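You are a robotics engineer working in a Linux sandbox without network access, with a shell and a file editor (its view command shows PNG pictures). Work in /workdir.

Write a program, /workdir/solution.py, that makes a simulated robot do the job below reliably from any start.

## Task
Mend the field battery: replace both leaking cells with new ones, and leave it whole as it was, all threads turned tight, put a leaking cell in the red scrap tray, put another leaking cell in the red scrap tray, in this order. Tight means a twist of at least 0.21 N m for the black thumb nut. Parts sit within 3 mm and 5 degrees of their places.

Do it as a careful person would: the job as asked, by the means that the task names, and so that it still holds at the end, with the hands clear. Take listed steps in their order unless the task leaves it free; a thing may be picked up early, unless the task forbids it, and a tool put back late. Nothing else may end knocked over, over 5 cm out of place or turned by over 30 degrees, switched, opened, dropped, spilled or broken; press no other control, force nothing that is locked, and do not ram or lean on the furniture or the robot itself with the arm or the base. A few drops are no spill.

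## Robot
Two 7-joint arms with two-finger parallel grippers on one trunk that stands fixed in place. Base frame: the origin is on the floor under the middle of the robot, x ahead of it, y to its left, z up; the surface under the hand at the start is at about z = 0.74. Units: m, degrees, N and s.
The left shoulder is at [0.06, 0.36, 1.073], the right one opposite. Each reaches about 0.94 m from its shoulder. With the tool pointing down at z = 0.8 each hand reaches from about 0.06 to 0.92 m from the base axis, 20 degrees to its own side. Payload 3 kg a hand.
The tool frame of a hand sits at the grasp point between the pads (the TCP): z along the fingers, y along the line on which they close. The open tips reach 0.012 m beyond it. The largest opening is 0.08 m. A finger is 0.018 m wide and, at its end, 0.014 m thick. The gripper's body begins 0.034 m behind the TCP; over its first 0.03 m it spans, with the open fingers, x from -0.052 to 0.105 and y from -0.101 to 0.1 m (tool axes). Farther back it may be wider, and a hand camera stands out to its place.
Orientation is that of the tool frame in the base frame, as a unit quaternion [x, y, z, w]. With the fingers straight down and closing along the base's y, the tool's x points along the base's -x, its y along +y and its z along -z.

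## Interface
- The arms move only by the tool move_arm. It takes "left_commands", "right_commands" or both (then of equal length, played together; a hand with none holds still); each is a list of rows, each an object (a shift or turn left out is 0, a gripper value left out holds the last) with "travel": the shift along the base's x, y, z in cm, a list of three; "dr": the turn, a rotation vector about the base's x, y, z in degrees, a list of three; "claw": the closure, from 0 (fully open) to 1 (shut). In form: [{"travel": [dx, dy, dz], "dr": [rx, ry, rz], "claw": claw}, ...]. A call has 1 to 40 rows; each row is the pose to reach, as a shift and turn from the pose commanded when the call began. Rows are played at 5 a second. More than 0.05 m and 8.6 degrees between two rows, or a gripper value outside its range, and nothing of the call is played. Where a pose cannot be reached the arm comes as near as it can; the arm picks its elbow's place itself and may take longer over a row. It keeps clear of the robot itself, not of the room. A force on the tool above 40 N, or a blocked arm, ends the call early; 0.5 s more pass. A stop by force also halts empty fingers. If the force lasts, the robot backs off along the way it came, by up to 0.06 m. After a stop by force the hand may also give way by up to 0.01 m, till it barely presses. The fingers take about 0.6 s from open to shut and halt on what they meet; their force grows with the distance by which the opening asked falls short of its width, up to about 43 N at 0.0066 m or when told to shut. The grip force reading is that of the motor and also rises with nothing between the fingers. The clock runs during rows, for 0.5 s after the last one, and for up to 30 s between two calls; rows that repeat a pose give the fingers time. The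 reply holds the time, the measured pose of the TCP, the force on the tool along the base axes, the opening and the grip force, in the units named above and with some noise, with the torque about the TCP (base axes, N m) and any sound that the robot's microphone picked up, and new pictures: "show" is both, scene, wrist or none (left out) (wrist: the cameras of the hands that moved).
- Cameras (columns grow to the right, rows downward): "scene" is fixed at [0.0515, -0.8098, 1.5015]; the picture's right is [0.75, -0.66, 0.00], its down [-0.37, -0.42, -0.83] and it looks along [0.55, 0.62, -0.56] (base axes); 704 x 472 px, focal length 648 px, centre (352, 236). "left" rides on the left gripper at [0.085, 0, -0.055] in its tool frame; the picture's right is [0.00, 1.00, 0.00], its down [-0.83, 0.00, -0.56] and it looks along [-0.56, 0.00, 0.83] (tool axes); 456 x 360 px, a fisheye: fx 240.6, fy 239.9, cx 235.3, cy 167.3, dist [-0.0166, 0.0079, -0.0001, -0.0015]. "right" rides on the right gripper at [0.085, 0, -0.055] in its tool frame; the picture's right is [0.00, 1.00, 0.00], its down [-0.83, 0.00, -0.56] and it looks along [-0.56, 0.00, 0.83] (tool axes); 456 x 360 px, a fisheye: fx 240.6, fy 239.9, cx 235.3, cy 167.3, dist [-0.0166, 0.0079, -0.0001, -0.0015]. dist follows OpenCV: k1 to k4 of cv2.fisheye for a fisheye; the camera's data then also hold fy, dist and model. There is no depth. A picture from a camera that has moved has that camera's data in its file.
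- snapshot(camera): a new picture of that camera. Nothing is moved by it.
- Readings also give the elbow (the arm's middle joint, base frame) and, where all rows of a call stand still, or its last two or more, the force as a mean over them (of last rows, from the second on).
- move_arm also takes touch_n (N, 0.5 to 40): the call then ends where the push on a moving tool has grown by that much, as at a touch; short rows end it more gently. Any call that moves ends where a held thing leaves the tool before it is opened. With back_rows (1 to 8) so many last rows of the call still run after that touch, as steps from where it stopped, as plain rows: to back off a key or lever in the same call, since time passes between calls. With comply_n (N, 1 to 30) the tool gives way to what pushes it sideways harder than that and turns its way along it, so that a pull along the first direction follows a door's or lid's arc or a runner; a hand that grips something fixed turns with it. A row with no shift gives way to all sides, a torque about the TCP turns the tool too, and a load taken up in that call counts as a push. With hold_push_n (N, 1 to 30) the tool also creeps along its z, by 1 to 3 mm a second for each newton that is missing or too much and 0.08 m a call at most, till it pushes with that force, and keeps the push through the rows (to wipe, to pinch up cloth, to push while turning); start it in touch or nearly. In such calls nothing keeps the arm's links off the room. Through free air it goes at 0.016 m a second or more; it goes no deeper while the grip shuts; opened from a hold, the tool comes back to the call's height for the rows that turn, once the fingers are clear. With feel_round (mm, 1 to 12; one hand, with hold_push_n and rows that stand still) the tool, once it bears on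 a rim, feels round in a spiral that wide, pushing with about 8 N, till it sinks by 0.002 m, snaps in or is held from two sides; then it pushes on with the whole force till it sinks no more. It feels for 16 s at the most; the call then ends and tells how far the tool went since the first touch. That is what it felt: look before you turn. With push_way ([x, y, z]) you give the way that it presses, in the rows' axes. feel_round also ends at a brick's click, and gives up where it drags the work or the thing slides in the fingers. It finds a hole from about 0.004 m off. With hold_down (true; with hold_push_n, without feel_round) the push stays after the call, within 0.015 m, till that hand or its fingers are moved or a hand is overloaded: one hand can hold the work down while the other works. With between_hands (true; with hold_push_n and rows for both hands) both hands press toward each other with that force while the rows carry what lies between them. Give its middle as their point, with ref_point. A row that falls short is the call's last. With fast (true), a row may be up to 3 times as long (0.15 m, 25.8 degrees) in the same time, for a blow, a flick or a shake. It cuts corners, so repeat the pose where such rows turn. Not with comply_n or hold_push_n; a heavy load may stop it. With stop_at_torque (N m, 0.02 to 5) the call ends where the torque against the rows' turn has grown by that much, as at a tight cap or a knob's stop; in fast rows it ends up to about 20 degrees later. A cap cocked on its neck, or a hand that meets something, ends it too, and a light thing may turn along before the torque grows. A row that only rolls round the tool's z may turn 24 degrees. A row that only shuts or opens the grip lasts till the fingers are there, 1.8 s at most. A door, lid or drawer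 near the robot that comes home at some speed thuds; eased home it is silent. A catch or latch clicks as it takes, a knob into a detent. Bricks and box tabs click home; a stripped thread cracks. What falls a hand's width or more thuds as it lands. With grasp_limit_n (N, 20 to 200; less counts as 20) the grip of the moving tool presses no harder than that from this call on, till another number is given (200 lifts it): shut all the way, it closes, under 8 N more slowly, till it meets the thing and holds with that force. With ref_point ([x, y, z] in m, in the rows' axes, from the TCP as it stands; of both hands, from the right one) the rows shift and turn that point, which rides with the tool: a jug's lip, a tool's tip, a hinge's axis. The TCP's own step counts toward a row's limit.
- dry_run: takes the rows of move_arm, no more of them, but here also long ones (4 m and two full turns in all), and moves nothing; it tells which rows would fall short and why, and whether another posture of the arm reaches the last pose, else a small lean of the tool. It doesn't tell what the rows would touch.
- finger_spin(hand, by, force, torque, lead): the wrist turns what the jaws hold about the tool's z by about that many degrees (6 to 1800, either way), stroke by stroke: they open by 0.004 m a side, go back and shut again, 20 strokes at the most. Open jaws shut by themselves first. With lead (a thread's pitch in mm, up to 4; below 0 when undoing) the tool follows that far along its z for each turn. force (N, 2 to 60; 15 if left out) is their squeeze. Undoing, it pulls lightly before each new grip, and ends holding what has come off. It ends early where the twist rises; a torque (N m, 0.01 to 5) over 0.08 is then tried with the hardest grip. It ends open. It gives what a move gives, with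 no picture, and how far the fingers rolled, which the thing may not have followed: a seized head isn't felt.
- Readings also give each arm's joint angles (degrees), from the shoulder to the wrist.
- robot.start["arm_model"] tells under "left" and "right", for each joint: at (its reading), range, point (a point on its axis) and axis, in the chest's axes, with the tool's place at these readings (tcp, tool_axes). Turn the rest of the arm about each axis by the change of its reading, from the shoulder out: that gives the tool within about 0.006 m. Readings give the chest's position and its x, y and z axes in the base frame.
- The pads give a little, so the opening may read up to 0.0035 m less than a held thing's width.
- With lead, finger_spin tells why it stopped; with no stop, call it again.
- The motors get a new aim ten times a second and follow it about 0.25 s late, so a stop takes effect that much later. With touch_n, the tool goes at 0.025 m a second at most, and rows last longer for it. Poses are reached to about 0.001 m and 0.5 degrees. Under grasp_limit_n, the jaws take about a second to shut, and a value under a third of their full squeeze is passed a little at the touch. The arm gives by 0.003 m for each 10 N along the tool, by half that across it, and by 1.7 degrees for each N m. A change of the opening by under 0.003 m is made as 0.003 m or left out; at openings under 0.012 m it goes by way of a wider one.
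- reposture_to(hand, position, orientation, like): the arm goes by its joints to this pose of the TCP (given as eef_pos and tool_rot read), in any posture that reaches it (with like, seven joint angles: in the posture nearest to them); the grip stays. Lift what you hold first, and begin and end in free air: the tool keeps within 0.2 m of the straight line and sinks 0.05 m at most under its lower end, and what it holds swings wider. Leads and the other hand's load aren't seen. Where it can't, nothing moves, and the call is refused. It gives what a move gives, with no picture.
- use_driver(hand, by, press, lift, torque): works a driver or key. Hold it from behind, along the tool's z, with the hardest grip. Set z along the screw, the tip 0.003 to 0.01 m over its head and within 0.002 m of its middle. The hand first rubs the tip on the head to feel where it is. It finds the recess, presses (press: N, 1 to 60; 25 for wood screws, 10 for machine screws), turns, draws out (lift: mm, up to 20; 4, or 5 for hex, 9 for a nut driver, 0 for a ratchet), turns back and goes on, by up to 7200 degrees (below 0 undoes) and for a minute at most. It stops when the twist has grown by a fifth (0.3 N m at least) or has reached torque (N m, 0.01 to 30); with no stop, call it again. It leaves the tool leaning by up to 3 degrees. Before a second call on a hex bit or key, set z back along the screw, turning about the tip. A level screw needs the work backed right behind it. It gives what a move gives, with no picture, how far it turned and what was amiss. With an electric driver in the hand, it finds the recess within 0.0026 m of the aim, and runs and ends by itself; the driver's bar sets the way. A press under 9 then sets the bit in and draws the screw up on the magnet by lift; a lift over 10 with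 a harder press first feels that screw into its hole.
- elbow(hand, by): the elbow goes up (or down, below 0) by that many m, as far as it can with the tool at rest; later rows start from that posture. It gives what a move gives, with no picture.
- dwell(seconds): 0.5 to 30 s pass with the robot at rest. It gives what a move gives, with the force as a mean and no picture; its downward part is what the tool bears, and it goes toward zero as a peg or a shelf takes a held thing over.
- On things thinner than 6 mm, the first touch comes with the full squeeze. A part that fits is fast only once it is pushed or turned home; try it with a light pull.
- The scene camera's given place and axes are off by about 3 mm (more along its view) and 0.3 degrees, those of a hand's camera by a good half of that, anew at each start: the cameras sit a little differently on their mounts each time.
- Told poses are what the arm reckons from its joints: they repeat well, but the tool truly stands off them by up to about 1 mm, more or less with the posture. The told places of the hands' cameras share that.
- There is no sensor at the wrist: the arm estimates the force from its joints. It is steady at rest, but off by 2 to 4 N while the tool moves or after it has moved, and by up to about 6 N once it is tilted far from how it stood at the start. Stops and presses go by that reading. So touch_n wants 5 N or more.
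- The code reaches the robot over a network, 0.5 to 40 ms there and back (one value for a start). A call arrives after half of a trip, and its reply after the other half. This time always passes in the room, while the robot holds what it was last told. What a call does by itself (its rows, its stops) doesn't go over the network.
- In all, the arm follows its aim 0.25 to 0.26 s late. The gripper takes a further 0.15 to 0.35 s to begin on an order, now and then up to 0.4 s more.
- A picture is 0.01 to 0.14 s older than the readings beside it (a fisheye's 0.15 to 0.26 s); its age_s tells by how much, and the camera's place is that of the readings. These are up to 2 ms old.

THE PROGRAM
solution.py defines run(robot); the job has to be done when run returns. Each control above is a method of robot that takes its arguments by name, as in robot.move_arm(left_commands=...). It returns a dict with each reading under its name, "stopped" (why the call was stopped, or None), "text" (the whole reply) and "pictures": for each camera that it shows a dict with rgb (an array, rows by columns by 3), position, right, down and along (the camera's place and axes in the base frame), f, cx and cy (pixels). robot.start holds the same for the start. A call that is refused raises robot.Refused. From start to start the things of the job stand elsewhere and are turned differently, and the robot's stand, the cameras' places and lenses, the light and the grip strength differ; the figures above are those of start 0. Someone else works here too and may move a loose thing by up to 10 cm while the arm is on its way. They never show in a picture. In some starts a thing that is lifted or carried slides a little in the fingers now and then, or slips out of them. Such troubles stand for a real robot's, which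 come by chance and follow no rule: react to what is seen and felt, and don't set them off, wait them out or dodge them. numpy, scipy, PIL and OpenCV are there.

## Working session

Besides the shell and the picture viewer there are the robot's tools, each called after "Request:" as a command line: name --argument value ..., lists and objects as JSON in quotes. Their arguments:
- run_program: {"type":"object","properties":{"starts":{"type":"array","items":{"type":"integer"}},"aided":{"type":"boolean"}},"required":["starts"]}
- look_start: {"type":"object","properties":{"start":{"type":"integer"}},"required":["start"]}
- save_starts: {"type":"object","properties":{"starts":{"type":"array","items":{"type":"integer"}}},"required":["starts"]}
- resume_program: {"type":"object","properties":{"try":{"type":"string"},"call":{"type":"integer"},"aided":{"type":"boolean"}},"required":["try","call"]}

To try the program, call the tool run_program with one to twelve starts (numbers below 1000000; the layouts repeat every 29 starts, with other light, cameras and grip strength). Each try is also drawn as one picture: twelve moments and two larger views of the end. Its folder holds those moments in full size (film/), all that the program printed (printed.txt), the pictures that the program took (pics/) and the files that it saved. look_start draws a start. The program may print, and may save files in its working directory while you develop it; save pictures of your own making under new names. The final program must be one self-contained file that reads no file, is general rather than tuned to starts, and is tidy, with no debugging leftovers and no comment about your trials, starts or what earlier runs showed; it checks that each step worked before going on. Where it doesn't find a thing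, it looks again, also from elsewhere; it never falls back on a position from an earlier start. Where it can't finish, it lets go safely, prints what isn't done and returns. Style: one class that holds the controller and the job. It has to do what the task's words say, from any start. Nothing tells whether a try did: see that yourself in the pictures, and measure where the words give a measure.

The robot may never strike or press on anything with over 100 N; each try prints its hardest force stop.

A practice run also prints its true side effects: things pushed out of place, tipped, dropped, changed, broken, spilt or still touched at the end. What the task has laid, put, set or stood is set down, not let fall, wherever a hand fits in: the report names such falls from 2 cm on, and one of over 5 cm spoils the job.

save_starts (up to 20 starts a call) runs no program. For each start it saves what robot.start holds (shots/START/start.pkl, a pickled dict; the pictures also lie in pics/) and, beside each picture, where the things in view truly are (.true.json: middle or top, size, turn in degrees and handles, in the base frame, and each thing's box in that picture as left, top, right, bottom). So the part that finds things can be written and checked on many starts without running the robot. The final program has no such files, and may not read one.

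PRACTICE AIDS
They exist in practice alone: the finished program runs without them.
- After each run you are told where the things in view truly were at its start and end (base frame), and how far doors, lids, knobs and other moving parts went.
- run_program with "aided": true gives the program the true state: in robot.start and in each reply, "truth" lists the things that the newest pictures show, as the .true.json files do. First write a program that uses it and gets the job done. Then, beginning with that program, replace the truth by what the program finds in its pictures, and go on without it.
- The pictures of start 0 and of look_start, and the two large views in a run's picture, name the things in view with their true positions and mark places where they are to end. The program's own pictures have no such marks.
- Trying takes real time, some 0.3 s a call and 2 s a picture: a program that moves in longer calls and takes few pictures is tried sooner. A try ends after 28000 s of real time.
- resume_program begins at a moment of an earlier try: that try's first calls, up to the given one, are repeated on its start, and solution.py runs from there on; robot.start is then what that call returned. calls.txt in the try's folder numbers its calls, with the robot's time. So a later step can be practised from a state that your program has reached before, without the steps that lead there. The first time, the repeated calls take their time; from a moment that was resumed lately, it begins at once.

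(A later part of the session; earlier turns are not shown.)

```bash
cd /workdir && cat src/d_job.py | sed -n '341,700p'
```

```text
        def check(bumped):
            view = self.look()
            if self.check_grip(view, bumped) < LEAST_PROOF / 2:
                raise RuntimeError(f"the {thing.kind} is not where the fingers took it")
            self.check_battery(view)
            if not self.grip.ready:
                raise RuntimeError(f"the {thing.kind} has swung in the fingers")

        def gap():
            return thing.pos[2] - self.seat_place(thing)[2]

        self.travel(*aim(0, aside))
        check(bumped=False)
        self.travel(*aim(0, aside))
        for attempt, (along, sideways, turn) in enumerate(NUDGES * (thing.kind == "bar")):
            if self.go(*aim(part.sink + .006, aside), touch=8) and gap() > part.sink + .012:
                raise RuntimeError(f"something is in the way of the {thing.kind}")
            check(bumped=attempt > 0)
            self.go(*aim(part.sink + .005, self.battery[0].rot @ (along, sideways, 0), turn), touch=8)
            self.lift(-part.sink - .01, touch=6, pace=.002)
            if gap() > .0025 and attempt and thing.kind != "bar":
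                self.play([{}] * 3, hold_push_n=8, feel_round=3)
            if gap() < .0025:
                break
            self.lift(part.sink + .006 - gap())
        else:
            raise RuntimeError(f"the {thing.kind} does not go into its place")
        self.settle(thing, BENCH)
        thing.pos = self.seat_place(thing)
        self.battery.append(thing)
        self.check_battery(self.let_go(), thing)

    def scrap(self):
        """Looks at the tray from beside it, and stands the held cell in it, clear of its walls and contents."""
        thing, tray = self.held, self.tray
        for _ in range(3):
            was, away = tray.pos, self.heading(thing.pos - tray.pos)
            yaw = min(self.yaws(away + 90, 180), key=lambda yaw: abs(yaw - self.angles()[0]))
            self.travel(tray.pos + self.yawed(away) @ (.11, 0, .16), (yaw, 0, 0))
            view = self.look()
            self.check_grip(view)
            self.confirm([view], [tray])
            if np.linalg.norm(tray.pos - was) < .02:
                break
        other, = (t for t in self.things if t.kind == "leaking cell" and t is not thing)
        room = cKDTree(self.surface(other, .006)[0][:, :2])
        spots = [tray.pos + tray.rot @ (x, y, TRAY_FLOOR) for x, y in TRAY_SPOTS]
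        spot = max(spots, key=lambda spot: min(room.query(spot[:2])[0], .025))
        yaw = self.landing_yaw(spot, self.yaws(), self.obstacles(thing), -.004)
        if yaw is None:
            raise RuntimeError("there is no room for the hand over the tray")
        self.travel(self.pose()[0], self.landing_pose(spot, yaw)[1])
        self.go(*self.landing_pose(spot + .08 * UP, yaw))
        self.set_down(spot, yaw)
        if not self.in_tray(thing.pos):
            raise RuntimeError("the leaking cell is not in the tray")

    def persist(self, thing, step):
        """Repeats a step till it is done with a thing. After each trouble it finds out where everything is."""
        troubled = False
        for _ in range(12):
            try:
                if troubled:
                    self.recover(thing)
                troubled = False
                if step():
                    return
            except RuntimeError as trouble:
                print(f"Trouble: {trouble}.")
                troubled = True
        raise TimeoutError(f"the {thing.kind} could not be put in place")

    def bring(self, thing, goal, deliver=None):
        """Takes a thing and delivers it, or else parks it upright on its way to where goal tells.

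        It is parked first if it has fallen over, if it lies where only the other hand reaches,
        or if its fall has knocked a link off the battery.
        """
        def step():
            if self.lies_in_tray(thing):
                print("A leaking cell has fallen into the tray and is left lying there.")
                return True
            hand = self.nearest_hand(thing.pos, goal())
            direct = max(self.stretch(hand, thing.pos), self.stretch(hand, goal())) < REACH
            self.use(hand if direct else self.nearest_hand(thing.pos))
            self.take(thing)
            if deliver and direct and self.grip.ready and not self.knocked_off:
                deliver()
                return True
            self.park(goal())
            while self.knocked_off:
                self.install(self.knocked_off.pop())
            return not deliver and abs(thing.rot[2, 2]) > .9

        self.persist(thing, step)

    def install(self, part):
        def deliver():
            self.seat()
            if part.kind == "nut":
                self.run_down(part)

        self.bring(part, lambda: self.seat_place(part), deliver)

    # ------------------------------------------------------------------ the thumb nuts

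    def stroke(self, nut, way, force):
        """Turns a nut by one stroke of the wrist: way is 1 to undo it, -1 to do it up."""
        self.wind_back(nut, way)
        self.shut(force)
        if abs(self.width() - PARTS["nut"].width) > .004:
            raise RuntimeError("the fingers missed the nut")
        rise = way * STROKE / 360 * THREAD_PITCH
        self.twist(way * STROKE, rise)
        nut.pos = nut.pos + rise * UP

    def wind_back(self, nut, way):
        """Brings the open fingers round the nut to where a stroke begins."""
        if self.width() < PARTS["nut"].width + .008:
            self.open_to(PARTS["nut"].width + .012)
        yaw = WRIST_MIDDLE[self.hand] - way * STROKE / 2
        self.twist(yaw - self.angles()[0])
        self.go(nut.pos + PARTS["nut"].grasp * UP, np.array([yaw, 0, 0]))

    def unscrew(self, nut):
        """Spins a nut up its stud till it is off the thread and between the fingers."""
        top = self.seat_place(nut)[2]
        while nut.pos[2] < top - .0005:
            self.stroke(nut, 1, FULL_GRIP)
        for _ in range(2):
            self.wind_back(nut, 0)
            self.receive(self.ask("finger_spin", hand=self.hand, by=-720, force=25, lead=-1000 * THREAD_PITCH))
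            if "come off" in (self.state["stopped"] or ""):
                nut.pos = self.pose()[0] - PARTS["nut"].grasp * UP
                return
        self.wind_back(nut, 0)      # a nut that only rested on the thread gives no such sign
        proof = self.proof([self.look()], [nut], np.array([.0005, .0005, .003, 0, 0, 0]))
        if proof < SURE_PROOF or nut.pos[2] < top - .002:
            raise RuntimeError("the nut does not come off its stud")

    def twist_felt(self):
        """Turns a nut on in short steps, till the fingers slip on it if it is home, and returns the peak twist."""
        self.shut()
        twists = []
        for _ in range(8):
            self.twist(-20)
            twists.append(self.torque())
        return float(np.mean(sorted(twists)[-3:]))

    def travel_left(self, nut):
        return nut.pos[2] - self.battery[0].pos[2] - NUT_HOME

    def run_down(self, nut):
        """Spins a nut down till it is just short of the bar. Running freely, it gives the torque reading's zero."""
        torques = []
        self.go(nut.pos + PARTS["nut"].grasp * UP, touch=8)
        while self.travel_left(nut) > STROKE / 360 * THREAD_PITCH:
            self.stroke(nut, -1, 20)
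            torques.append(self.torque())
        self.idling[nut.seat] = self.hand, np.median(torques)
        self.check_battery(self.let_go(), nut)

    def tighten(self, nut):
        """Turns a nut that has been run down till it has twice borne the full twist."""
        if nut not in self.battery or self.travel_left(nut) > .003:
            self.install(nut)
        hand, zero = self.idling[nut.seat]
        self.use(hand)
        self.reach(nut)
        twists = np.zeros(0)
        while len(twists) < 9 and np.sum(twists > TIGHT) < 2:
            self.wind_back(nut, -1)
            twists = np.append(twists, self.twist_felt() - zero)
        nut.pos, self.failed_grasps = nut.pos - self.travel_left(nut) * UP, []
        self.check_battery(self.let_go(), nut)
        if np.sum(twists > TIGHT) < 2:
            raise RuntimeError(f"a nut bears only {np.median(twists):.2f} N m")
        print(f"A nut is tight at {twists[-1]:.2f} N m.")
        return True

    # ------------------------------------------------------------------ the job

    def model_battery(self):
        """The whole battery, not yet placed."""
        parts = [self.thing("holder", (0, 0, 0))]
        for kind, seats in (("new cell", POCKETS), ("link", LINKS), ("bar", (0,)), ("nut", STUDS)):
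            for seat in seats:
                parts.append(self.thing(kind, (seat, 0, NUT_HOME if kind == "nut" else PARTS[kind].seat)))
                parts[-1].seat = seat
        return parts

    def calibrate(self):
        """Measures where the hand's camera truly sits, from views of the battery with the wrist turned."""
        side, holder = SIDES[self.hand], self.battery[0]
        for _ in range(3):
            outward, views = holder.rot[:, 0] * side * np.sign(holder.rot[1, 0]), []
            for out, height, turn in ((.03, .19, 0), (.11, .135, 0), (.1, .145, 90), (.08, .145, 180)):
                self.travel(holder.pos + out * outward + height * UP, (-side * turn, 0, 0))
                views.append(self.look())
            if self.fit_mount(views) > .65:
                return
            self.mount[self.hand] = np.zeros(6)
            self.find([self.battery], self.survey(OUTLOOKS))
        raise RuntimeError(f"the {self.hand} camera's pictures do not agree with each other")

    def fit_mount(self, views):
        """Fits the camera's place and the battery together, from several first guesses. Tells how well."""
        holder, others = self.battery[0], [thing for thing in self.things if thing not in self.battery]
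        pos, rot, fits = holder.pos, holder.rot, []
        for x, y in product((0, -.003, .003), repeat=2):
            self.mount[self.hand] = np.array([x, y, 0, 0, 0, 0], float)
            self.put(self.battery, pos + views[0].tool @ (x, y, 0) / 2, rot)
            for view in views:
                self.aim(view)
            share = self.refine(views, self.battery, others, self.slack(holder, .004, 2), mount=True,
                                reaches=(12, 10, 8, 6, 4, 3, 2.5, 2, 2))
            fits.append((share, self.mount[self.hand], holder.pos, holder.rot))
        share, self.mount[self.hand], *pose = max(fits, key=lambda fit: fit[0])
        self.put(self.battery, *pose)
        return share

    def read_cells(self):
        """Tells from the front which cells leak, and by the rings round the pockets which way up each goes."""
        holder = self.battery[0]
        self.travel(holder.pos + (-.05, 0, .135), (0, 0, 0))
        view = self.look()
        self.check_battery(view)
        angle = np.radians(np.arange(0, 360, 6))
        circle = np.c_[np.cos(angle), np.sin(angle), np.zeros(len(angle))]

        def warm(points):
            colours = self.colours_at(view, points[self.in_sight(view, points, self.things)])
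            return np.sum(colours & WARM > 0) > np.sum(colours & BLUE > 0)

        for cell in self.parts("new cell"):
            foot = np.array([*cell.pos[:2], holder.pos[2]])
            cell.rot = LEVEL if warm(foot + .0205 * circle + .0325 * UP) else FLIPPED
            if warm(np.concatenate([foot + .0165 * circle + z * UP for z in (.037, .041, .045)])):
                cell.kind, cell.solids = "leaking cell", SOLIDS["leaking cell"]

    def parts(self, kind):
        return [thing for thing in self.battery if thing.kind == kind]

    def take_stock(self):
        """Finds the battery, the tray and the spare cells. Returns the spares."""
        for hand in SIDES:
            self.hand = hand
            self.retire()
        self.battery = self.model_battery()
        self.tray, *spares = (self.thing(kind, (0, 0, 0)) for kind in ("tray", "new cell", "new cell"))
        self.find([self.battery, [self.tray]] + [[spare] for spare in spares], self.survey(OUTLOOKS))
        self.read_cells()
        for hand in sorted(SIDES, key=lambda hand: hand != self.hand):
            self.use(hand)
            self.calibrate()
        return spares

    def mend(self, spares):
        """Opens the battery, swaps the leaking cells and closes it again."""
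        leaking, whole = self.parts("leaking cell"), len(self.battery)
        if len(leaking) != len(spares):
            raise RuntimeError(f"{len(leaking)} cells seem to leak, not {len(spares)}")
        nuts = sorted(self.parts("nut"), key=lambda nut: self.nearest_hand(nut.pos) != self.hand)
        covers = self.parts("bar") + [link for link in self.parts("link")
                                      if any(abs(cell.seat - link.seat) < .03 for cell in leaking)]
        ways_up = [np.sign(cell.rot[2, 2]) for cell in leaking]
        for part in nuts + covers:
            self.bring(part, lambda: self.seat_place(part))
        for cell in leaking:
            self.bring(cell, lambda: self.tray.pos)
        for cell, way_up in zip(leaking, ways_up):
            spare = max(spares, key=lambda spare: spare.rot[2, 2] * way_up)
            spares.remove(spare)
            spare.seat, spare.way_up = cell.seat, way_up
            self.install(spare)
        for part in covers[::-1]:
            self.install(part)
        nuts.sort(key=lambda nut: self.nearest_hand(self.seat_place(nut)) != self.hand)
        for nut in nuts:
            self.install(nut)
        for nut in nuts[::-1]:      # only now, for a nut tightened by itself tips the bar
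            self.persist(nut, lambda: self.tighten(nut))
        if len(self.battery) != whole or self.parts("leaking cell"):
            raise RuntimeError("the battery is not whole")

    def stand_down(self):
        """Sets down whatever is held, opens the fingers and takes the hand clear."""
        for _ in range(3):
            try:
                if self.held:
                    self.rise()
                    self.park(self.held.pos)
                self.open_to(self.width() + .016)
                self.retire()
                return
            except RuntimeError as trouble:
                print(f"Trouble: {trouble}.")

    def attempt(self, task):
        """Carries out a task, or else takes the hand clear. Tells whether it was done."""
        try:
            task()
            return True
        except Exception as trouble:
            print(f"Giving up: {trouble}.")
            self.stand_down()
            return False

    def run(self):
        to_do = ["mend the battery", "put a leaking cell in the tray", "put another leaking cell in the tray"]
        if self.attempt(lambda: self.mend(self.take_stock())):
            to_do.pop(0)
            for cell in [thing for thing in self.things if thing.kind == "leaking cell"]:
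                if self.attempt(lambda: self.bring(cell, lambda: self.tray.pos, self.scrap)):
                    to_do.pop(0)
        self.stand_down()
        print(f"Not done: {'; '.join(to_do)}." if to_do else "The battery is mended, both cells are in the tray.")


def run(robot):
    BatteryMender(robot).run()
```

```bash
cd /workdir && cat pol2.py; echo ------; cat pol3.py; echo -----; cat x_topple.py; ls runs | tail -20
```

```text
# python3 pol2.py RUNPREFIX : of each start, the last picture from low over the battery's middle in which no link covers the two middle cells
import glob,cv2,json,sys,numpy as np
ims=[]
for d in sorted(glob.glob(f'/workdir/runs/{sys.argv[1]}_start*')):
    F=sorted([f for f in glob.glob(d+'/pics/*.png') if not f.split('/')[-1].startswith('000')],key=lambda f:int(f.split('/')[-1].split('_')[0]))
    P=np.array([json.load(open(f[:-4]+'.json'))['position'] for f in F])
    def hsv(f,box): return cv2.cvtColor(cv2.imread(f)[box],cv2.COLOR_BGR2HSV).astype(int)
    def blue(f):
        h=hsv(f,np.s_[60:260,200:270]); return np.mean((h[...,0]>95)&(h[...,0]<125)&(h[...,1]>170))
    K=[k for k in range(len(F)) if .878<P[k,2]<.892 and blue(F[k])>.03]
    print(d[-2:],len(F),[(k,round(P[k,2],3)) for k in K][-6:])
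------
import glob,cv2,json,sys,numpy as np
# python3 pol3.py RUN start:index ...
ims=[]
for a in sys.argv[2:]:
    s,k=a.split(':'); d=f'/workdir/runs/{sys.argv[1]}_start{s}'
    F=sorted([f for f in glob.glob(d+'/pics/*.png') if not f.split('/')[-1].startswith('000')],key=lambda f:int(f.split('/')[-1].split('_')[0]))
    im=cv2.imread(F[int(k)])[20:330,120:350]; cv2.putText(im,a,(3,14),0,.45,(0,255,255),1); ims.append(im)
while len(ims)%6: ims.append(ims[0]*0)
cv2.imwrite('/workdir/v/a.png',np.vstack([np.hstack(ims[i:i+6]) for i in range(0,len(ims),6)]))
-----


class Topple(Dev):
    """Practice only: topples each leaking cell and the plus-down spare once, and lets one cell fall into the tray."""

    def __init__(self, robot):
        super().__init__(robot)
        self.fell, self.rng, self.scraps = set(), np.random.default_rng(), 0
        self.which = int(self.rng.integers(1, 3))

    def fall(self, spot, yaw, height):
        tcp, angles = self.landing_pose(spot + height * UP, yaw)
        self.travel(tcp, angles + (0, 38, 0))
        self.go(tcp, angles + (0, 38, 0))
        self.say(f"DROP {self.held.kind}")
        self.state = self.ask("move_arm", **{self.hand + "_commands": [{"claw": .4}, {}, {}]})
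        self.play([{"claw": 1.0}])

    def park(self, goal):
        if self.held.kind == "leaking cell" and id(self.held) not in self.fell:
            self.fell.add(id(self.held))
            self.fall(*self.parking_spot(goal), .015)
        super().park(goal)

    def seat(self):
        if self.held.way_up < 0 and id(self.held) not in self.fell:
            self.fell.add(id(self.held))
            self.fall(*self.parking_spot(self.held.pos), .015)
        super().seat()

    def set_down(self, spot, yaw):
        if self.in_tray(spot):
            self.scraps += 1
            if self.scraps == self.which:
                self.fall(spot, self.yaws(self.heading(self.tray.rot[:, 1]), 180, 180)[0], .045)
        super().set_down(spot, yaw)

    def let_go(self):
        t = self.held
        if t and "cell" in t.kind:
            self.truth = self.robot.snapshot(camera=self.hand)["truth"]
            self.say(f"RELEASE {t.kind} pitch {self.angles()[1]:.0f} {self.err(t)}")
        return super().let_go()

    def mend(self, spares):
        leaking = self.parts("leaking cell")
        for part in self.parts("nut") + self.parts("bar") + [l for l in self.parts("link") if abs(l.seat) < .01]:
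            self.bring(part, lambda: self.seat_place(part))
        down = min(leaking, key=lambda cell: cell.rot[2, 2])
        for cell in leaking:
            self.bring(cell, lambda: self.tray.pos)
        spare = min(spares, key=lambda spare: spare.rot[2, 2])
        spare.seat, spare.way_up = down.seat, -1
        self.install(spare)


def run(robot):
    Topple(robot).run()
062_start107
062_start108
062_start109
062_start110
062_start111
062_start113
062_start114
062_start115
062_start117
062_start118
062_start119
063_start118
064_start118
065_start87
066_start106
066_start107
066_start110
066_start113
066_start115
066_start118
```

```bash
cd /workdir && python3 pol2.py 062; grep -n "!!\|out of reach" runs/066_start106/log.txt | cut -c1-330 | head -30; wc -l runs/066_start106/calls.txt; cat src/z_dev.py | head -120
```

```text
06 98 [(44, np.float64(0.881)), (47, np.float64(0.886)), (53, np.float64(0.886)), (54, np.float64(0.886)), (59, np.float64(0.888))]
07 106 [(44, np.float64(0.88)), (47, np.float64(0.886)), (53, np.float64(0.884)), (54, np.float64(0.885))]
08 101 [(44, np.float64(0.88)), (47, np.float64(0.885)), (48, np.float64(0.886)), (54, np.float64(0.884)), (55, np.float64(0.886))]
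09 100 [(44, np.float64(0.881)), (47, np.float64(0.884)), (53, np.float64(0.885)), (54, np.float64(0.885)), (59, np.float64(0.889))]
10 103 [(44, np.float64(0.881)), (47, np.float64(0.887)), (48, np.float64(0.886)), (49, np.float64(0.886)), (54, np.float64(0.884)), (55, np.float64(0.884))]
11 100 [(44, np.float64(0.88)), (47, np.float64(0.883)), (53, np.float64(0.884)), (54, np.float64(0.884)), (59, np.float64(0.888))]
13 140 [(44, np.float64(0.88)), (47, np.float64(0.884)), (53, np.float64(0.886)), (54, np.float64(0.886))]
14 98 [(44, np.float64(0.88)), (47, np.float64(0.886)), (53, np.float64(0.886)), (54, np.float64(0.885)), (59, np.float64(0.888))]
15 145 [(47, np.float64(0.885)), (48, np.float64(0.883)), (55, np.float64(0.886)), (56, np.float64(0.885)), (61, np.float64(0.89)), (108, np.float64(0.881))]
17 99 [(44, np.float64(0.88)), (47, np.float64(0.885)), (53, np.float64(0.884)), (54, np.float64(0.885)), (59, np.float64(0.89))]
18 255 [(44, np.float64(0.881)), (47, np.float64(0.885)), (53, np.float64(0.884)), (54, np.float64(0.884))]
19 98 [(44, np.float64(0.88)), (47, np.float64(0.885)), (53, np.float64(0.885)), (54, np.float64(0.886))]
546:419 !! park: the new cell slipped out of the fingers
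597:451   move r t733.2 18r [0.01, 0.06, -8.89]  {'touch_n': 8} -> [0.4098, -0.3422, 0.8635] [-30.6, -25.0, 0.0] F[-1.0, -0.3, 0.8] T0.01 w0.057 j7 119.7 ['right hand out of reach, approached as far as the arm can: row 3 (row 3: joint 7 at its end (1 is at the shoulder); short by 0.003 m and 0.0 degrees)']
609:453   move r t735.0 22r [-0.06, 0.01, -10.5]  {'touch_n': 8} -> [0.41, -0.3422, 0.8627] [-30.6, -25.0, 0.0] F[-0.6, -0.8, -1.2] T-0.21 w0.057 j7 119.9 ['right hand out of reach, approached as far as the arm can: row 1 (row 1: joint 7 at its end (1 is at the shoulder); short by 0.003 m and 0.0 degrees)']
611:454 !! take: the fingers missed the new cell
717:514 !! take: the new cell is not where it was
810:570 !! take: the new cell is not where it was
817:577   move r t918.9 24r [3.36, 0.01, 2.43]   -> [0.4183, -0.3715, 0.9121] [56.0, -21.0, -0.2] F[-0.5, -0.8, -0.8] T-0.1 w0.08 j7 -209.0 ['right hand out of reach, approached as far as the arm can: row 8 (row 8: joint 6, 7 at its end (1 is at the shoulder); short by 0.003 m and 7.0 degrees)', 'heard: thud, thud, thud']
820:580   move r t920.6 10r [8.19, 15.17, 16.8]   -> [0.4309, -0.3477, 0.9377] [47.7, -15.3, -0.9] F[-0.9, -0.6, -2.0] T-0.12 w0.08 j7 -208.8 ['right hand out of reach, approached as far as the arm can: row 2 (row 2: joint 6, 7 at its end (1 is at the shoulder); short by 0.017 m and 6.0 degrees)']
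822:582   move r t922.8 27r [10.45, 4.38, 4.12]   -> [0.4592, -0.3366, 0.9468] [-9.8, -13.6, -0.8] F[0.1, -0.7, -1.5] T-0.08 w0.08 j7 -147.8 ['right hand out of reach, approached as far as the arm can: row 8 (row 8: joint 5, 6 at its end (1 is at the shoulder); short by 0.004 m and 5.0 degrees)']
823:583   move r t923.6 7r [18.08, 7.66, 7.32]   -> [0.4614, -0.336, 0.9467] [-9.8, -13.6, -0.8] F[0.3, -1.2, -0.2] T-0.06 w0.08 j7 -147.3 ['right hand out of reach, approached as far as the arm can: row 1 (row 1: joint 5, 6 at its end (1 is at the shoulder); short by 0.033 m and 3.0 degrees)']
825:585   move r t924.6 6r [-8.14, -14.4, 7.33]   -> [0.4567, -0.3437, 0.954] [-8.8, -14.5, -0.7] F[-1.5, -0.6, -0.9] T0.07 w0.08 j7 -151.3 ['right hand out of reach, approached as far as the arm can: row 1 (row 1: joint 5, 6 at its end (1 is at the shoulder); short by 0.025 m and 4.0 degrees)']
871:602   move r t950.0 24r [-1.84, 16.21, 4.32]   -> [0.4559, -0.3409, 0.9536] [-12.9, -14.7, -0.3] F[0.5, -0.9, -0.6] T-0.16 w0.08 j7 -144.6 ['right hand out of reach, approached as far as the arm can: row 1 (row 1: joint 5, 6 at its end (1 is at the shoulder); short by 0.004 m and 4.0 degrees)']
872:603   move r t950.7 10r [-3.59, 32.09, 8.64]   -> [0.4558, -0.3383, 0.9539] [-12.9, -14.7, -0.3] F[0.0, -0.1, -1.0] T-0.15 w0.08 j7 -143.9 ['right hand out of reach, approached as far as the arm can: row 1 (row 1: joint 5, 6 at its end (1 is at the shoulder); short by 0.034 m and 4.0 degrees)']
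874:605   move r t951.6 11r [27.42, 25.83, 2.61]   -> [0.4617, -0.3319, 0.9523] [-12.5, -14.7, -0.2] F[-0.9, -0.7, -1.6] T0.02 w0.08 j7 -144.5 ['right hand out of reach, approached as far as the arm can: row 1 (row 1: joint 5, 6 at its end (1 is at the shoulder); short by 0.029 m and 2.0 degrees)']
876:607   move r t952.4 8r [23.83, -8.81, 2.77]   -> [0.4655, -0.3336, 0.9522] [-12.4, -14.7, -0.1] F[-1.6, -2.3, -0.6] T-0.1 w0.08 j7 -144.5 ['right hand out of reach, approached as far as the arm can: row 1 (row 1: joint 5, 6 at its end (1 is at the shoulder); short by 0.032 m and 3.0 degrees)']
878:609   move r t953.1 6r [1.45, -16.64, 8.78]   -> [0.4653, -0.3357, 0.9524] [-11.9, -14.7, -0.3] F[-1.8, 0.2, -1.8] T-0.13 w0.08 j7 -145.8 ['right hand out of reach, approached as far as the arm can: row 1 (row 1: joint 5, 6 at its end (1 is at the shoulder); short by 0.036 m and 7.0 degrees)']
881:610 !! recover: the new cell is nowhere to be seen
890:618   move r t958.8 6r [3.47, 11.56, 12.76]   -> [0.4653, -0.3356, 0.9524] [-11.9, -14.7, -0.3] F[-1.8, 0.2, -1.8] T-0.13 w0.08 j7 -145.8 ['right hand out of reach, approached as far as the arm can: row 1 (row 1: joint 5, 6 at its end (1 is at the shoulder); short by 0.035 m and 7.0 degrees)']
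892:620   move r t959.5 7r [17.47, 7.56, 6.76]   -> [0.467, -0.3334, 0.9516] [-11.9, -14.7, -0.2] F[-0.7, -2.3, -0.5] T-0.22 w0.08 j7 -144.8 ['right hand out of reach, approached as far as the arm can: row 1 (row 1: joint 5, 6 at its end (1 is at the shoulder); short by 0.032 m and 3.0 degrees)']
894:622   move r t960.3 6r [-8.7, -14.66, 6.84]   -> [0.4644, -0.3388, 0.9527] [-11.1, -14.5, 0.1] F[-0.6, 1.0, -1.6] T-0.14 w0.08 j7 -147.8 ['right hand out of reach, approached as far as the arm can: row 1 (row 1: joint 5, 6 at its end (1 is at the shoulder); short by 0.031 m and 3.0 degrees)']
940:639   move r t983.9 10r [-4.4, 31.88, 8.73]   -> [0.4624, -0.3266, 0.9566] [-10.9, -15.0, 0.9] F[-0.7, 0.3, -1.3] T-0.04 w0.08 j7 -147.2 ['right hand out of reach, approached as far as the arm can: row 1 (row 1: joint 5, 6 at its end (1 is at the shoulder); short by 0.025 m and 4.0 degrees)']
942:641   move r t984.7 11r [26.76, 24.66, 2.34]   -> [0.4676, -0.3225, 0.9573] [-10.9, -15.0, 0.9] F[-0.1, -0.7, -0.7] T-0.05 w0.08 j7 -145.1 ['right hand out of reach, approached as far as the arm can: row 1 (row 1: joint 5, 6 at its end (1 is at the shoulder); short by 0.03 m and 2.0 degrees)']
944:643   move r t985.4 8r [23.24, -9.75, 2.27]   -> [0.4728, -0.3253, 0.9575] [-10.9, -15.2, 1.4] F[-0.6, -2.3, -1.2] T0.0 w0.08 j7 -145.6 ['right hand out of reach, approached as far as the arm can: row 1 (row 1: joint 5, 6 at its end (1 is at the shoulder); short by 0.03 m and 3.0 degrees)']
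946:645   move r t986.2 6r [0.72, -17.47, 8.25]   -> [0.4727, -0.3252, 0.9576] [-11.0, -15.2, 1.2] F[-0.8, -2.4, -1.2] T0.01 w0.08 j7 -145.6 ['right hand out of reach, approached as far as the arm can: row 1 (row 1: joint 5, 6 at its end (1 is at the shoulder); short by 0.039 m and 7.0 degrees)']
949:646 !! recover: the new cell is nowhere to be seen
958:654   move r t991.9 6r [2.73, 10.52, 12.23]   -> [0.4727, -0.3252, 0.9577] [-11.0, -15.2, 1.2] F[-0.7, -2.4, -1.0] T0.0 w0.08 j7 -145.6 ['right hand out of reach, approached as far as the arm can: row 1 (row 1: joint 5, 6 at its end (1 is at the shoulder); short by 0.033 m and 7.0 degrees)']
960:656   move r t992.6 6r [16.73, 6.52, 6.23]   -> [0.4756, -0.3232, 0.9599] [-10.4, -15.7, 1.0] F[0.8, -2.1, -0.6] T0.06 w0.08 j7 -145.1 ['right hand out of reach, approached as far as the arm can: row 1 (row 1: joint 5, 6 at its end (1 is at the shoulder); short by 0.034 m and 4.0 degrees)']
962:658   move r t993.4 6r [-9.56, -15.68, 6.01]   -> [0.4738, -0.3265, 0.9606] [-10.5, -16.0, 1.5] F[0.3, -0.3, -1.9] T-0.05 w0.08 j7 -147.4 ['right hand out of reach, approached as far as the arm can: row 1 (row 1: joint 5, 6 at its end (1 is at the shoulder); short by 0.035 m and 4.0 degrees)']
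1008:675   move r t1017.0 10r [-5.38, 30.68, 7.93]   -> [0.4732, -0.3238, 0.9619] [-10.5, -16.0, 1.5] F[0.8, -0.7, -2.8] T-0.18 w0.08 j7 -147.0 ['right hand out of reach, approached as far as the arm can: row 1 (row 1: joint 5, 6 at its end (1 is at the shoulder); short by 0.033 m and 4.0 degrees)']
1010:677   move r t1017.8 10r [25.68, 24.38, 1.81]   -> [0.4779, -0.3194, 0.962] [-10.1, -16.2, 1.9] F[-0.4, -2.2, -1.8] T0.0 w0.08 j7 -146.5 ['right hand out of reach, approached as far as the arm can: row 1 (row 1: joint 5, 6 at its end (1 is at the shoulder); short by 0.033 m and 2.0 degrees)']
758 runs/066_start106/calls.txt


# ---- development logging (not part of the final program) ----
import pickle, copy, traceback, time


class Dev(BatteryMender):
    NAMES = {"new cell": "blue dry cell", "leaking cell": "leaking cell", "nut": "black thumb nut", "link": "yellow cell link",
             "bar": "clamp bar", "tray": "red scrap tray", "holder": "clamp bar"}

    def __init__(self, robot):
        super().__init__(robot)
        self.log = open("log.txt", "w"); self.n = 0; self.truth = None; self.shots = []; self.quiet = 0
        dev = self

        class Spy:
            Refused = robot.Refused
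            start = robot.start

            def __getattr__(s, name):
                def call(**kw):
                    r = getattr(robot, name)(**kw)
                    dev.n += 1
                    if name == "snapshot":
                        dev.truth = r.get("truth")
                    elif name == "dry_run":
                        if "short" in r["text"]: dev.say("  dry " + r["text"][:150])
                    else:
                        extra = [x for x in r["text"].split("\n") if not x.startswith(("t:", "left_", "right_", "chest", "left joints", "right joints", "stops so far"))]
                        h = dev.hand
                        opt = {k: v for k, v in kw.items() if not k.endswith("commands") and k != "hand"}
                        rows = kw.get(h + "_commands", [{}])
                        ang = np.round(Rotation.from_matrix(Rotation.from_quat(r[h + "_tool_rot"]).as_matrix() @ TOOL_DOWN).as_euler("ZYX", degrees=True), 1).tolist()
                        dev.say(f"  {name[:4]} {h[0]} t{r['t']} {len(rows)}r {np.round(rows[-1].get('travel', []), 2).tolist()} {rows[-1].get('claw', '')} {opt or ''} -> {r[h + '_eef_pos']} {ang} F{r[h + '_wrist_force']} T{r[h + '_ft_torque'][2]} w{r[h + '_grip_width']} j7 {r[h + '_joint angles'][6]} {extra or ''}")
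                    return r
                return call
        self.robot = Spy()

    def say(self, text):
        self.log.write(f"{self.n} {text}\n"); self.log.flush()

    def err(self, t):
        T = [x for x in self.truth or [] if x["name"] == self.NAMES[t.kind] and "centre" in x]
        if not T or t.kind == "holder": return ""
        c = t.pos + t.rot[:, 2] * (.0115 if t.kind == "link" else 0)
        x = min(T, key=lambda x: np.linalg.norm(x["centre"] - c))
        return f"err {np.round((c - x['centre']) * 1000, 1).tolist()} tilt {x['tilt']}"

    def look(self):
        v = super().look()
        self.shots.append(dict(n=self.n, hand=self.hand, pose=self.pose(), width=self.width(), things=copy.deepcopy(self.things), truth=self.truth,
                               battery=[self.things.index(t) for t in self.battery if t in self.things], held=self.things.index(self.held) if self.held in self.things else None,
                               mount=copy.deepcopy(self.mount), hue=dict(self.bench_hue), position=v.told["position"], t=self.state["t"]))
        self.say(f"  look #{len(self.shots) - 1}")
        return v

    def proof(self, views, group, slack, axes=LEVEL):
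        was = group[0].pos
        p = super().proof(views, group, slack, axes)
        if not self.quiet:
            t = group[0]
            self.say(f"  fit {t.kind} {p:.2f} at {np.round(t.pos, 4).tolist()} h{self.heading(t.rot[:, 0]):.1f} up {t.rot[2, 2]:.1f} moved {np.round((t.pos - was) * 1000, 1).tolist()} {self.err(t)}")
        return p

    def search(self, views, group, *a, **k):
        self.quiet += 1; t0 = time.process_time()
        ok = super().search(views, group, *a, **k)
        t = group[0]; was = t.pos, t.rot
        p = self.proof(self.nearest_views(views, t.pos), group, np.zeros(6)); self.put(group, *was)
        self.quiet -= 1
        self.say(f"search {t.kind} {ok} {p:.2f} {'PERCHED ' * t.perched}{np.round(t.pos, 4).tolist()} up {t.rot[2, 2]:.2f} {self.err(t)} {time.process_time() - t0:.1f}s")
        return ok

    def fit_in_seat(self, thing, views):
        r = super().fit_in_seat(thing, views)
        self.say(f"seated {thing.kind} {r} {self.err(thing)}")
        return r

    def check_grip(self, view, *a, **k):
        self.quiet += 1
        p = super().check_grip(view, *a, **k)
        self.quiet -= 1
        self.say(f"  grip {self.held.kind} {p:.2f} {np.round(self.grip.pos * 1000, 1).tolist()} pitch {self.grip.pitch:.1f} tilt {self.grip.tilt:.1f} {self.err(self.held)}")
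        return p

    def choose_grasp(self, thing):
        t0 = time.process_time(); g = super().choose_grasp(thing)
        self.say(f"  grasp {np.round((g.tcp - thing.pos) * 1000).tolist()} {np.round(g.angles).tolist()} w{g.width} o{g.opening:.3f} gap {g.gap:.3f} easy {g.easy} merit {g.merit:.3f} {time.process_time() - t0:.1f}s")
        return g

    def run(self):
        try:
            super().run()
        except Exception:
            self.say(traceback.format_exc()); raise
        finally:
            pickle.dump([{**s, "things": [vars(t) for t in s["things"]]} for s in self.shots], open("shots.pkl", "wb"))
            np.save("bare.npy", self.bare)
            print("t", self.state["t"], "cpu", round(time.process_time()))


def _traced(name):
    def method(self, *a, **k):
        self.say(f"{name} {' '.join(getattr(x, 'kind', '') for x in a)} {self.held.kind if self.held else ''} [{self.hand}] t{self.state['t']}")
        try:
            return getattr(BatteryMender, name)(self, *a, **k)
        except RuntimeError as e:
            self.say(f"!! {name}: {e}"); raise
        except Exception:
            self.say(traceback.format_exc()); raise
    return method


for _name in ("take", "park", "seat", "scrap", "fit_in_tray", "tighten", "unscrew", "recover", "calibrate", "run_down", "read_cells", "drag", "shove", "mend", "take_stock"):
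    if hasattr(BatteryMender, _name): setattr(Dev, _name, _traced(_name))


def run(robot):
    Dev(robot).run()
```

```bash
cd /workdir && python3 pol3.py 062 106:54 107:54 108:55 109:54 110:55 111:54 113:54 114:54 115:56 117:54 118:54 119:54; sed -n '812,822p' runs/066_start106/log.txt | cut -c1-260; sed -n '572,590p' runs/066_start106/calls.txt | cut -c1-200
```

```text
571   move r t915.4 1r [] 0.28500000000000003  -> [0.4073, -0.3723, 0.9057] [0.7, -30.3, 0.0] F[-1.4, 0.0, -0.9] T-0.2 w0.0572 j7 -62.2 
572   move r t916.5 1r [] 0.0  -> [0.4073, -0.3723, 0.9057] [0.7, -30.3, 0.0] F[-1.3, 0.0, -1.0] T-0.19 w0.08 j7 -62.2 
573   dry right hand would fall short: row 10, 11, 12, 13 (row 10: joint 5, 6 at its end (1 is at the shoulder); short by 0.003 m and 8.0 degrees; another postu
574   dry right hand would fall short: row 13 (row 13: joint 5, 6 at its end (1 is at the shoulder); short by 0.05 m and 1.0 degrees; another posture of the arm
575   dry right hand would fall short: row 8, 9, 10, 11, 12, 13 (row 8: joint 6, 7 at its end (1 is at the shoulder); short by 0.002 m and 6.0 degrees; another 
577   move r t918.9 24r [3.36, 0.01, 2.43]   -> [0.4183, -0.3715, 0.9121] [56.0, -21.0, -0.2] F[-0.5, -0.8, -0.8] T-0.1 w0.08 j7 -209.0 ['right hand out of reach, approached as far as the arm can: row 8 (row 8: joint 6, 7 at its end (1 is at the shoulder); sho
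578   look #126
579   move r t919.6 1r [] 0.0  -> [0.4181, -0.3717, 0.912] [56.0, -21.0, -0.2] F[-0.4, -0.7, -0.8] T-0.12 w0.08 j7 -208.9 
580   move r t920.6 10r [8.19, 15.17, 16.8]   -> [0.4309, -0.3477, 0.9377] [47.7, -15.3, -0.9] F[-0.9, -0.6, -2.0] T-0.12 w0.08 j7 -208.8 ['right hand out of reach, approached as far as the arm can: row 2 (row 2: joint 6, 7 at its end (1 is at the shoulder); s
581   look #127
582   move r t922.8 27r [10.45, 4.38, 4.12]   -> [0.4592, -0.3366, 0.9468] [-9.8, -13.6, -0.8] F[0.1, -0.7, -1.5] T-0.08 w0.08 j7 -147.8 ['right hand out of reach, approached as far as the arm can: row 8 (row 8: joint 5, 6 at its end (1 is at the shoulder); sh
572 916.5 s move_arm
573 916.5 s dry_run
574 916.5 s dry_run
575 916.5 s dry_run
576 916.5 s dry_run
577 918.9 s move_arm
578 918.9 s snapshot
579 919.6 s move_arm
580 920.6 s move_arm
581 920.6 s snapshot
582 922.8 s move_arm
583 923.6 s move_arm
584 923.6 s snapshot
585 924.6 s move_arm
586 925.4 s move_arm
587 927.7 s move_arm
588 927.7 s snapshot
589 929.2 s move_arm
590 929.3 s snapshot
```

View /workdir/v/a.png

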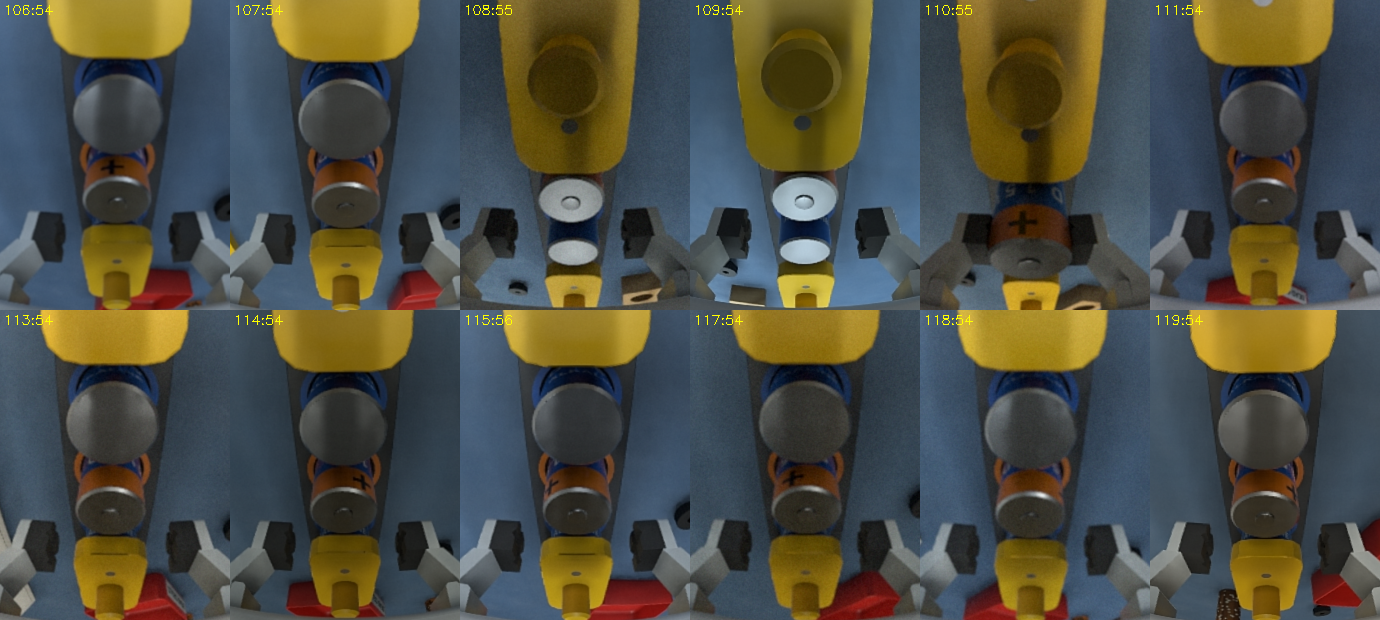

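```bash
cd /workdir && python3 pol3.py 062 108:44 108:48 109:44 109:47 110:44 110:49 110:54 110:56 110:57 110:58 110:59 110:60
python3 - <<'E'
import re
L=open('/workdir/runs/066_start106/log.txt').read().split('\n')
for l in L:
    m=re.match(r'(\d+)   move r t\S+ (\d+)r .*-> (\[.*?\]) (\[.*?\]) F.* j7 (\S+)',l)
    if m and 425<=int(m[1])<=582 and int(m[2])>2: print(m[1],m[2],m[3],m[4],m[5])
E
```

```text
426 13 [0.3863, -0.3545, 0.93] [89.8, -0.2, 0.1] -77.5
429 13 [0.3663, -0.3334, 0.9301] [-0.1, 0.2, -0.1] 6.0
432 13 [0.3865, -0.3142, 0.9301] [-89.8, -0.2, -0.0] 88.5
435 13 [0.5003, -0.2201, 1.08] [0.0, 20.0, 0.0] 13.6
437 5 [0.6399, -0.2597, 1.02] [0.1, 0.1, 0.2] 10.4
439 10 [0.3798, -0.4806, 1.0197] [-0.3, 0.0, 0.0] -14.2
447 7 [0.4084, -0.3418, 0.8757] [-31.2, -25.1, 0.0] 112.4
451 18 [0.4098, -0.3422, 0.8635] [-30.6, -25.0, 0.0] 119.7
453 22 [0.41, -0.3422, 0.8627] [-30.6, -25.0, 0.0] 119.9
459 10 [0.4216, -0.3293, 0.9302] [-89.8, 0.3, 0.3] 100.5
462 13 [0.401, -0.3493, 0.93] [-0.2, -0.3, 0.0] 18.2
465 13 [0.4211, -0.3689, 0.9299] [90.4, 0.0, -0.2] -66.9
468 13 [0.4413, -0.3493, 0.93] [179.7, 0.0, 0.0] -143.5
471 24 [0.5, -0.2199, 1.0805] [0.1, 20.1, -0.2] 15.7
473 5 [0.6402, -0.2603, 1.0191] [0.2, -0.0, 0.1] 2.3
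475 10 [0.3796, -0.4798, 1.0206] [0.1, -0.0, 0.1] 5.3
483 7 [0.409, -0.3427, 0.8716] [-30.9, -0.3, -0.0] 45.6
487 18 [0.409, -0.3411, 0.7856] [-30.4, 0.2, -0.1] 6.4
489 6 [0.4101, -0.3411, 0.7583] [-31.4, -0.3, -0.2] -1.7
492 6 [0.4098, -0.3408, 0.7864] [-31.4, -0.3, 0.2] 7.1
493 4 [0.4099, -0.3409, 0.8792] [-31.6, 0.0, 0.1] 50.1
496 28 [0.4138, -0.432, 0.8784] [179.8, -0.3, 0.0] -147.5
498 23 [0.4145, -0.4323, 0.7659] [-179.8, -0.3, -0.0] -134.7
499 15 [0.414, -0.4318, 0.7586] [-179.8, -0.3, 0.1] -133.7
504 4 [0.414, -0.4318, 0.8724] [-179.8, -0.3, 0.1] -148.1
509 24 [0.3861, -0.4327, 0.8786] [0.6, -29.9, -0.2] -140.8
513 19 [0.3852, -0.432, 0.7863] [-0.4, -30.0, -0.1] -175.1
516 4 [0.3863, -0.4321, 0.8785] [-0.4, -30.0, -0.1] -142.3
519 13 [0.3993, -0.4126, 0.9299] [-90.0, 0.2, 0.0] 40.6
522 13 [0.3798, -0.4318, 0.9293] [-0.1, 0.1, 0.1] -42.4
525 13 [0.4004, -0.4526, 0.9306] [90.2, 0.0, 0.0] -122.6
528 13 [0.4201, -0.4327, 0.9302] [-179.9, -0.1, -0.0] -200.7
531 24 [0.4995, -0.2198, 1.0796] [0.2, 19.9, -0.3] -13.4
533 5 [0.6405, -0.2603, 1.02] [0.0, 0.2, 0.3] -20.2
535 10 [0.3796, -0.4791, 1.0197] [0.0, -0.2, -0.1] -52.7
544 24 [0.3863, -0.4323, 0.8756] [178.7, 35.1, -0.1] -48.6
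548 18 [0.3861, -0.4336, 0.7863] [179.6, 35.2, -0.1] -70.3
550 6 [0.3857, -0.4322, 0.7586] [179.8, 34.7, 0.4] -80.9
553 6 [0.3861, -0.4326, 0.7861] [179.9, 34.7, 0.3] -80.4
554 4 [0.3854, -0.4322, 0.8998] [179.9, 34.7, 0.3] -82.8
557 17 [0.3999, -0.4325, 0.9064] [90.0, -46.7, 0.1] -138.1
559 23 [0.4003, -0.432, 0.7932] [90.1, -46.7, 0.1] -138.5
560 15 [0.4005, -0.4318, 0.7854] [90.1, -46.7, 0.1] -138.3
565 4 [0.3997, -0.432, 0.9047] [90.0, -46.7, -0.1] -138.7
568 13 [0.4075, -0.3721, 0.9058] [0.9, -30.4, -0.2] -61.5
577 24 [0.4183, -0.3715, 0.9121] [56.0, -21.0, -0.2] -209.0
580 10 [0.4309, -0.3477, 0.9377] [47.7, -15.3, -0.9] -208.8
582 27 [0.4592, -0.3366, 0.9468] [-9.8, -13.6, -0.8] -147.8
```

View /workdir/v/a.png

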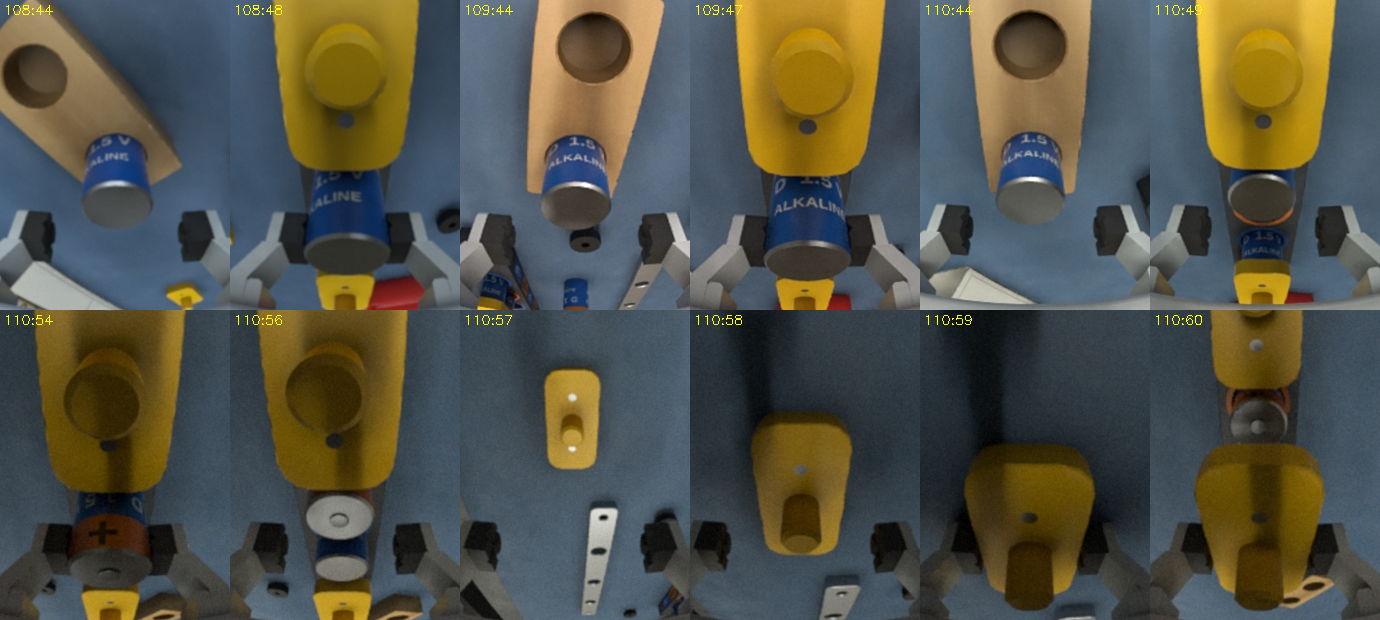

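```bash
cd /workdir && cmp solution.py solution_058.py && echo same
```

```text
same
```

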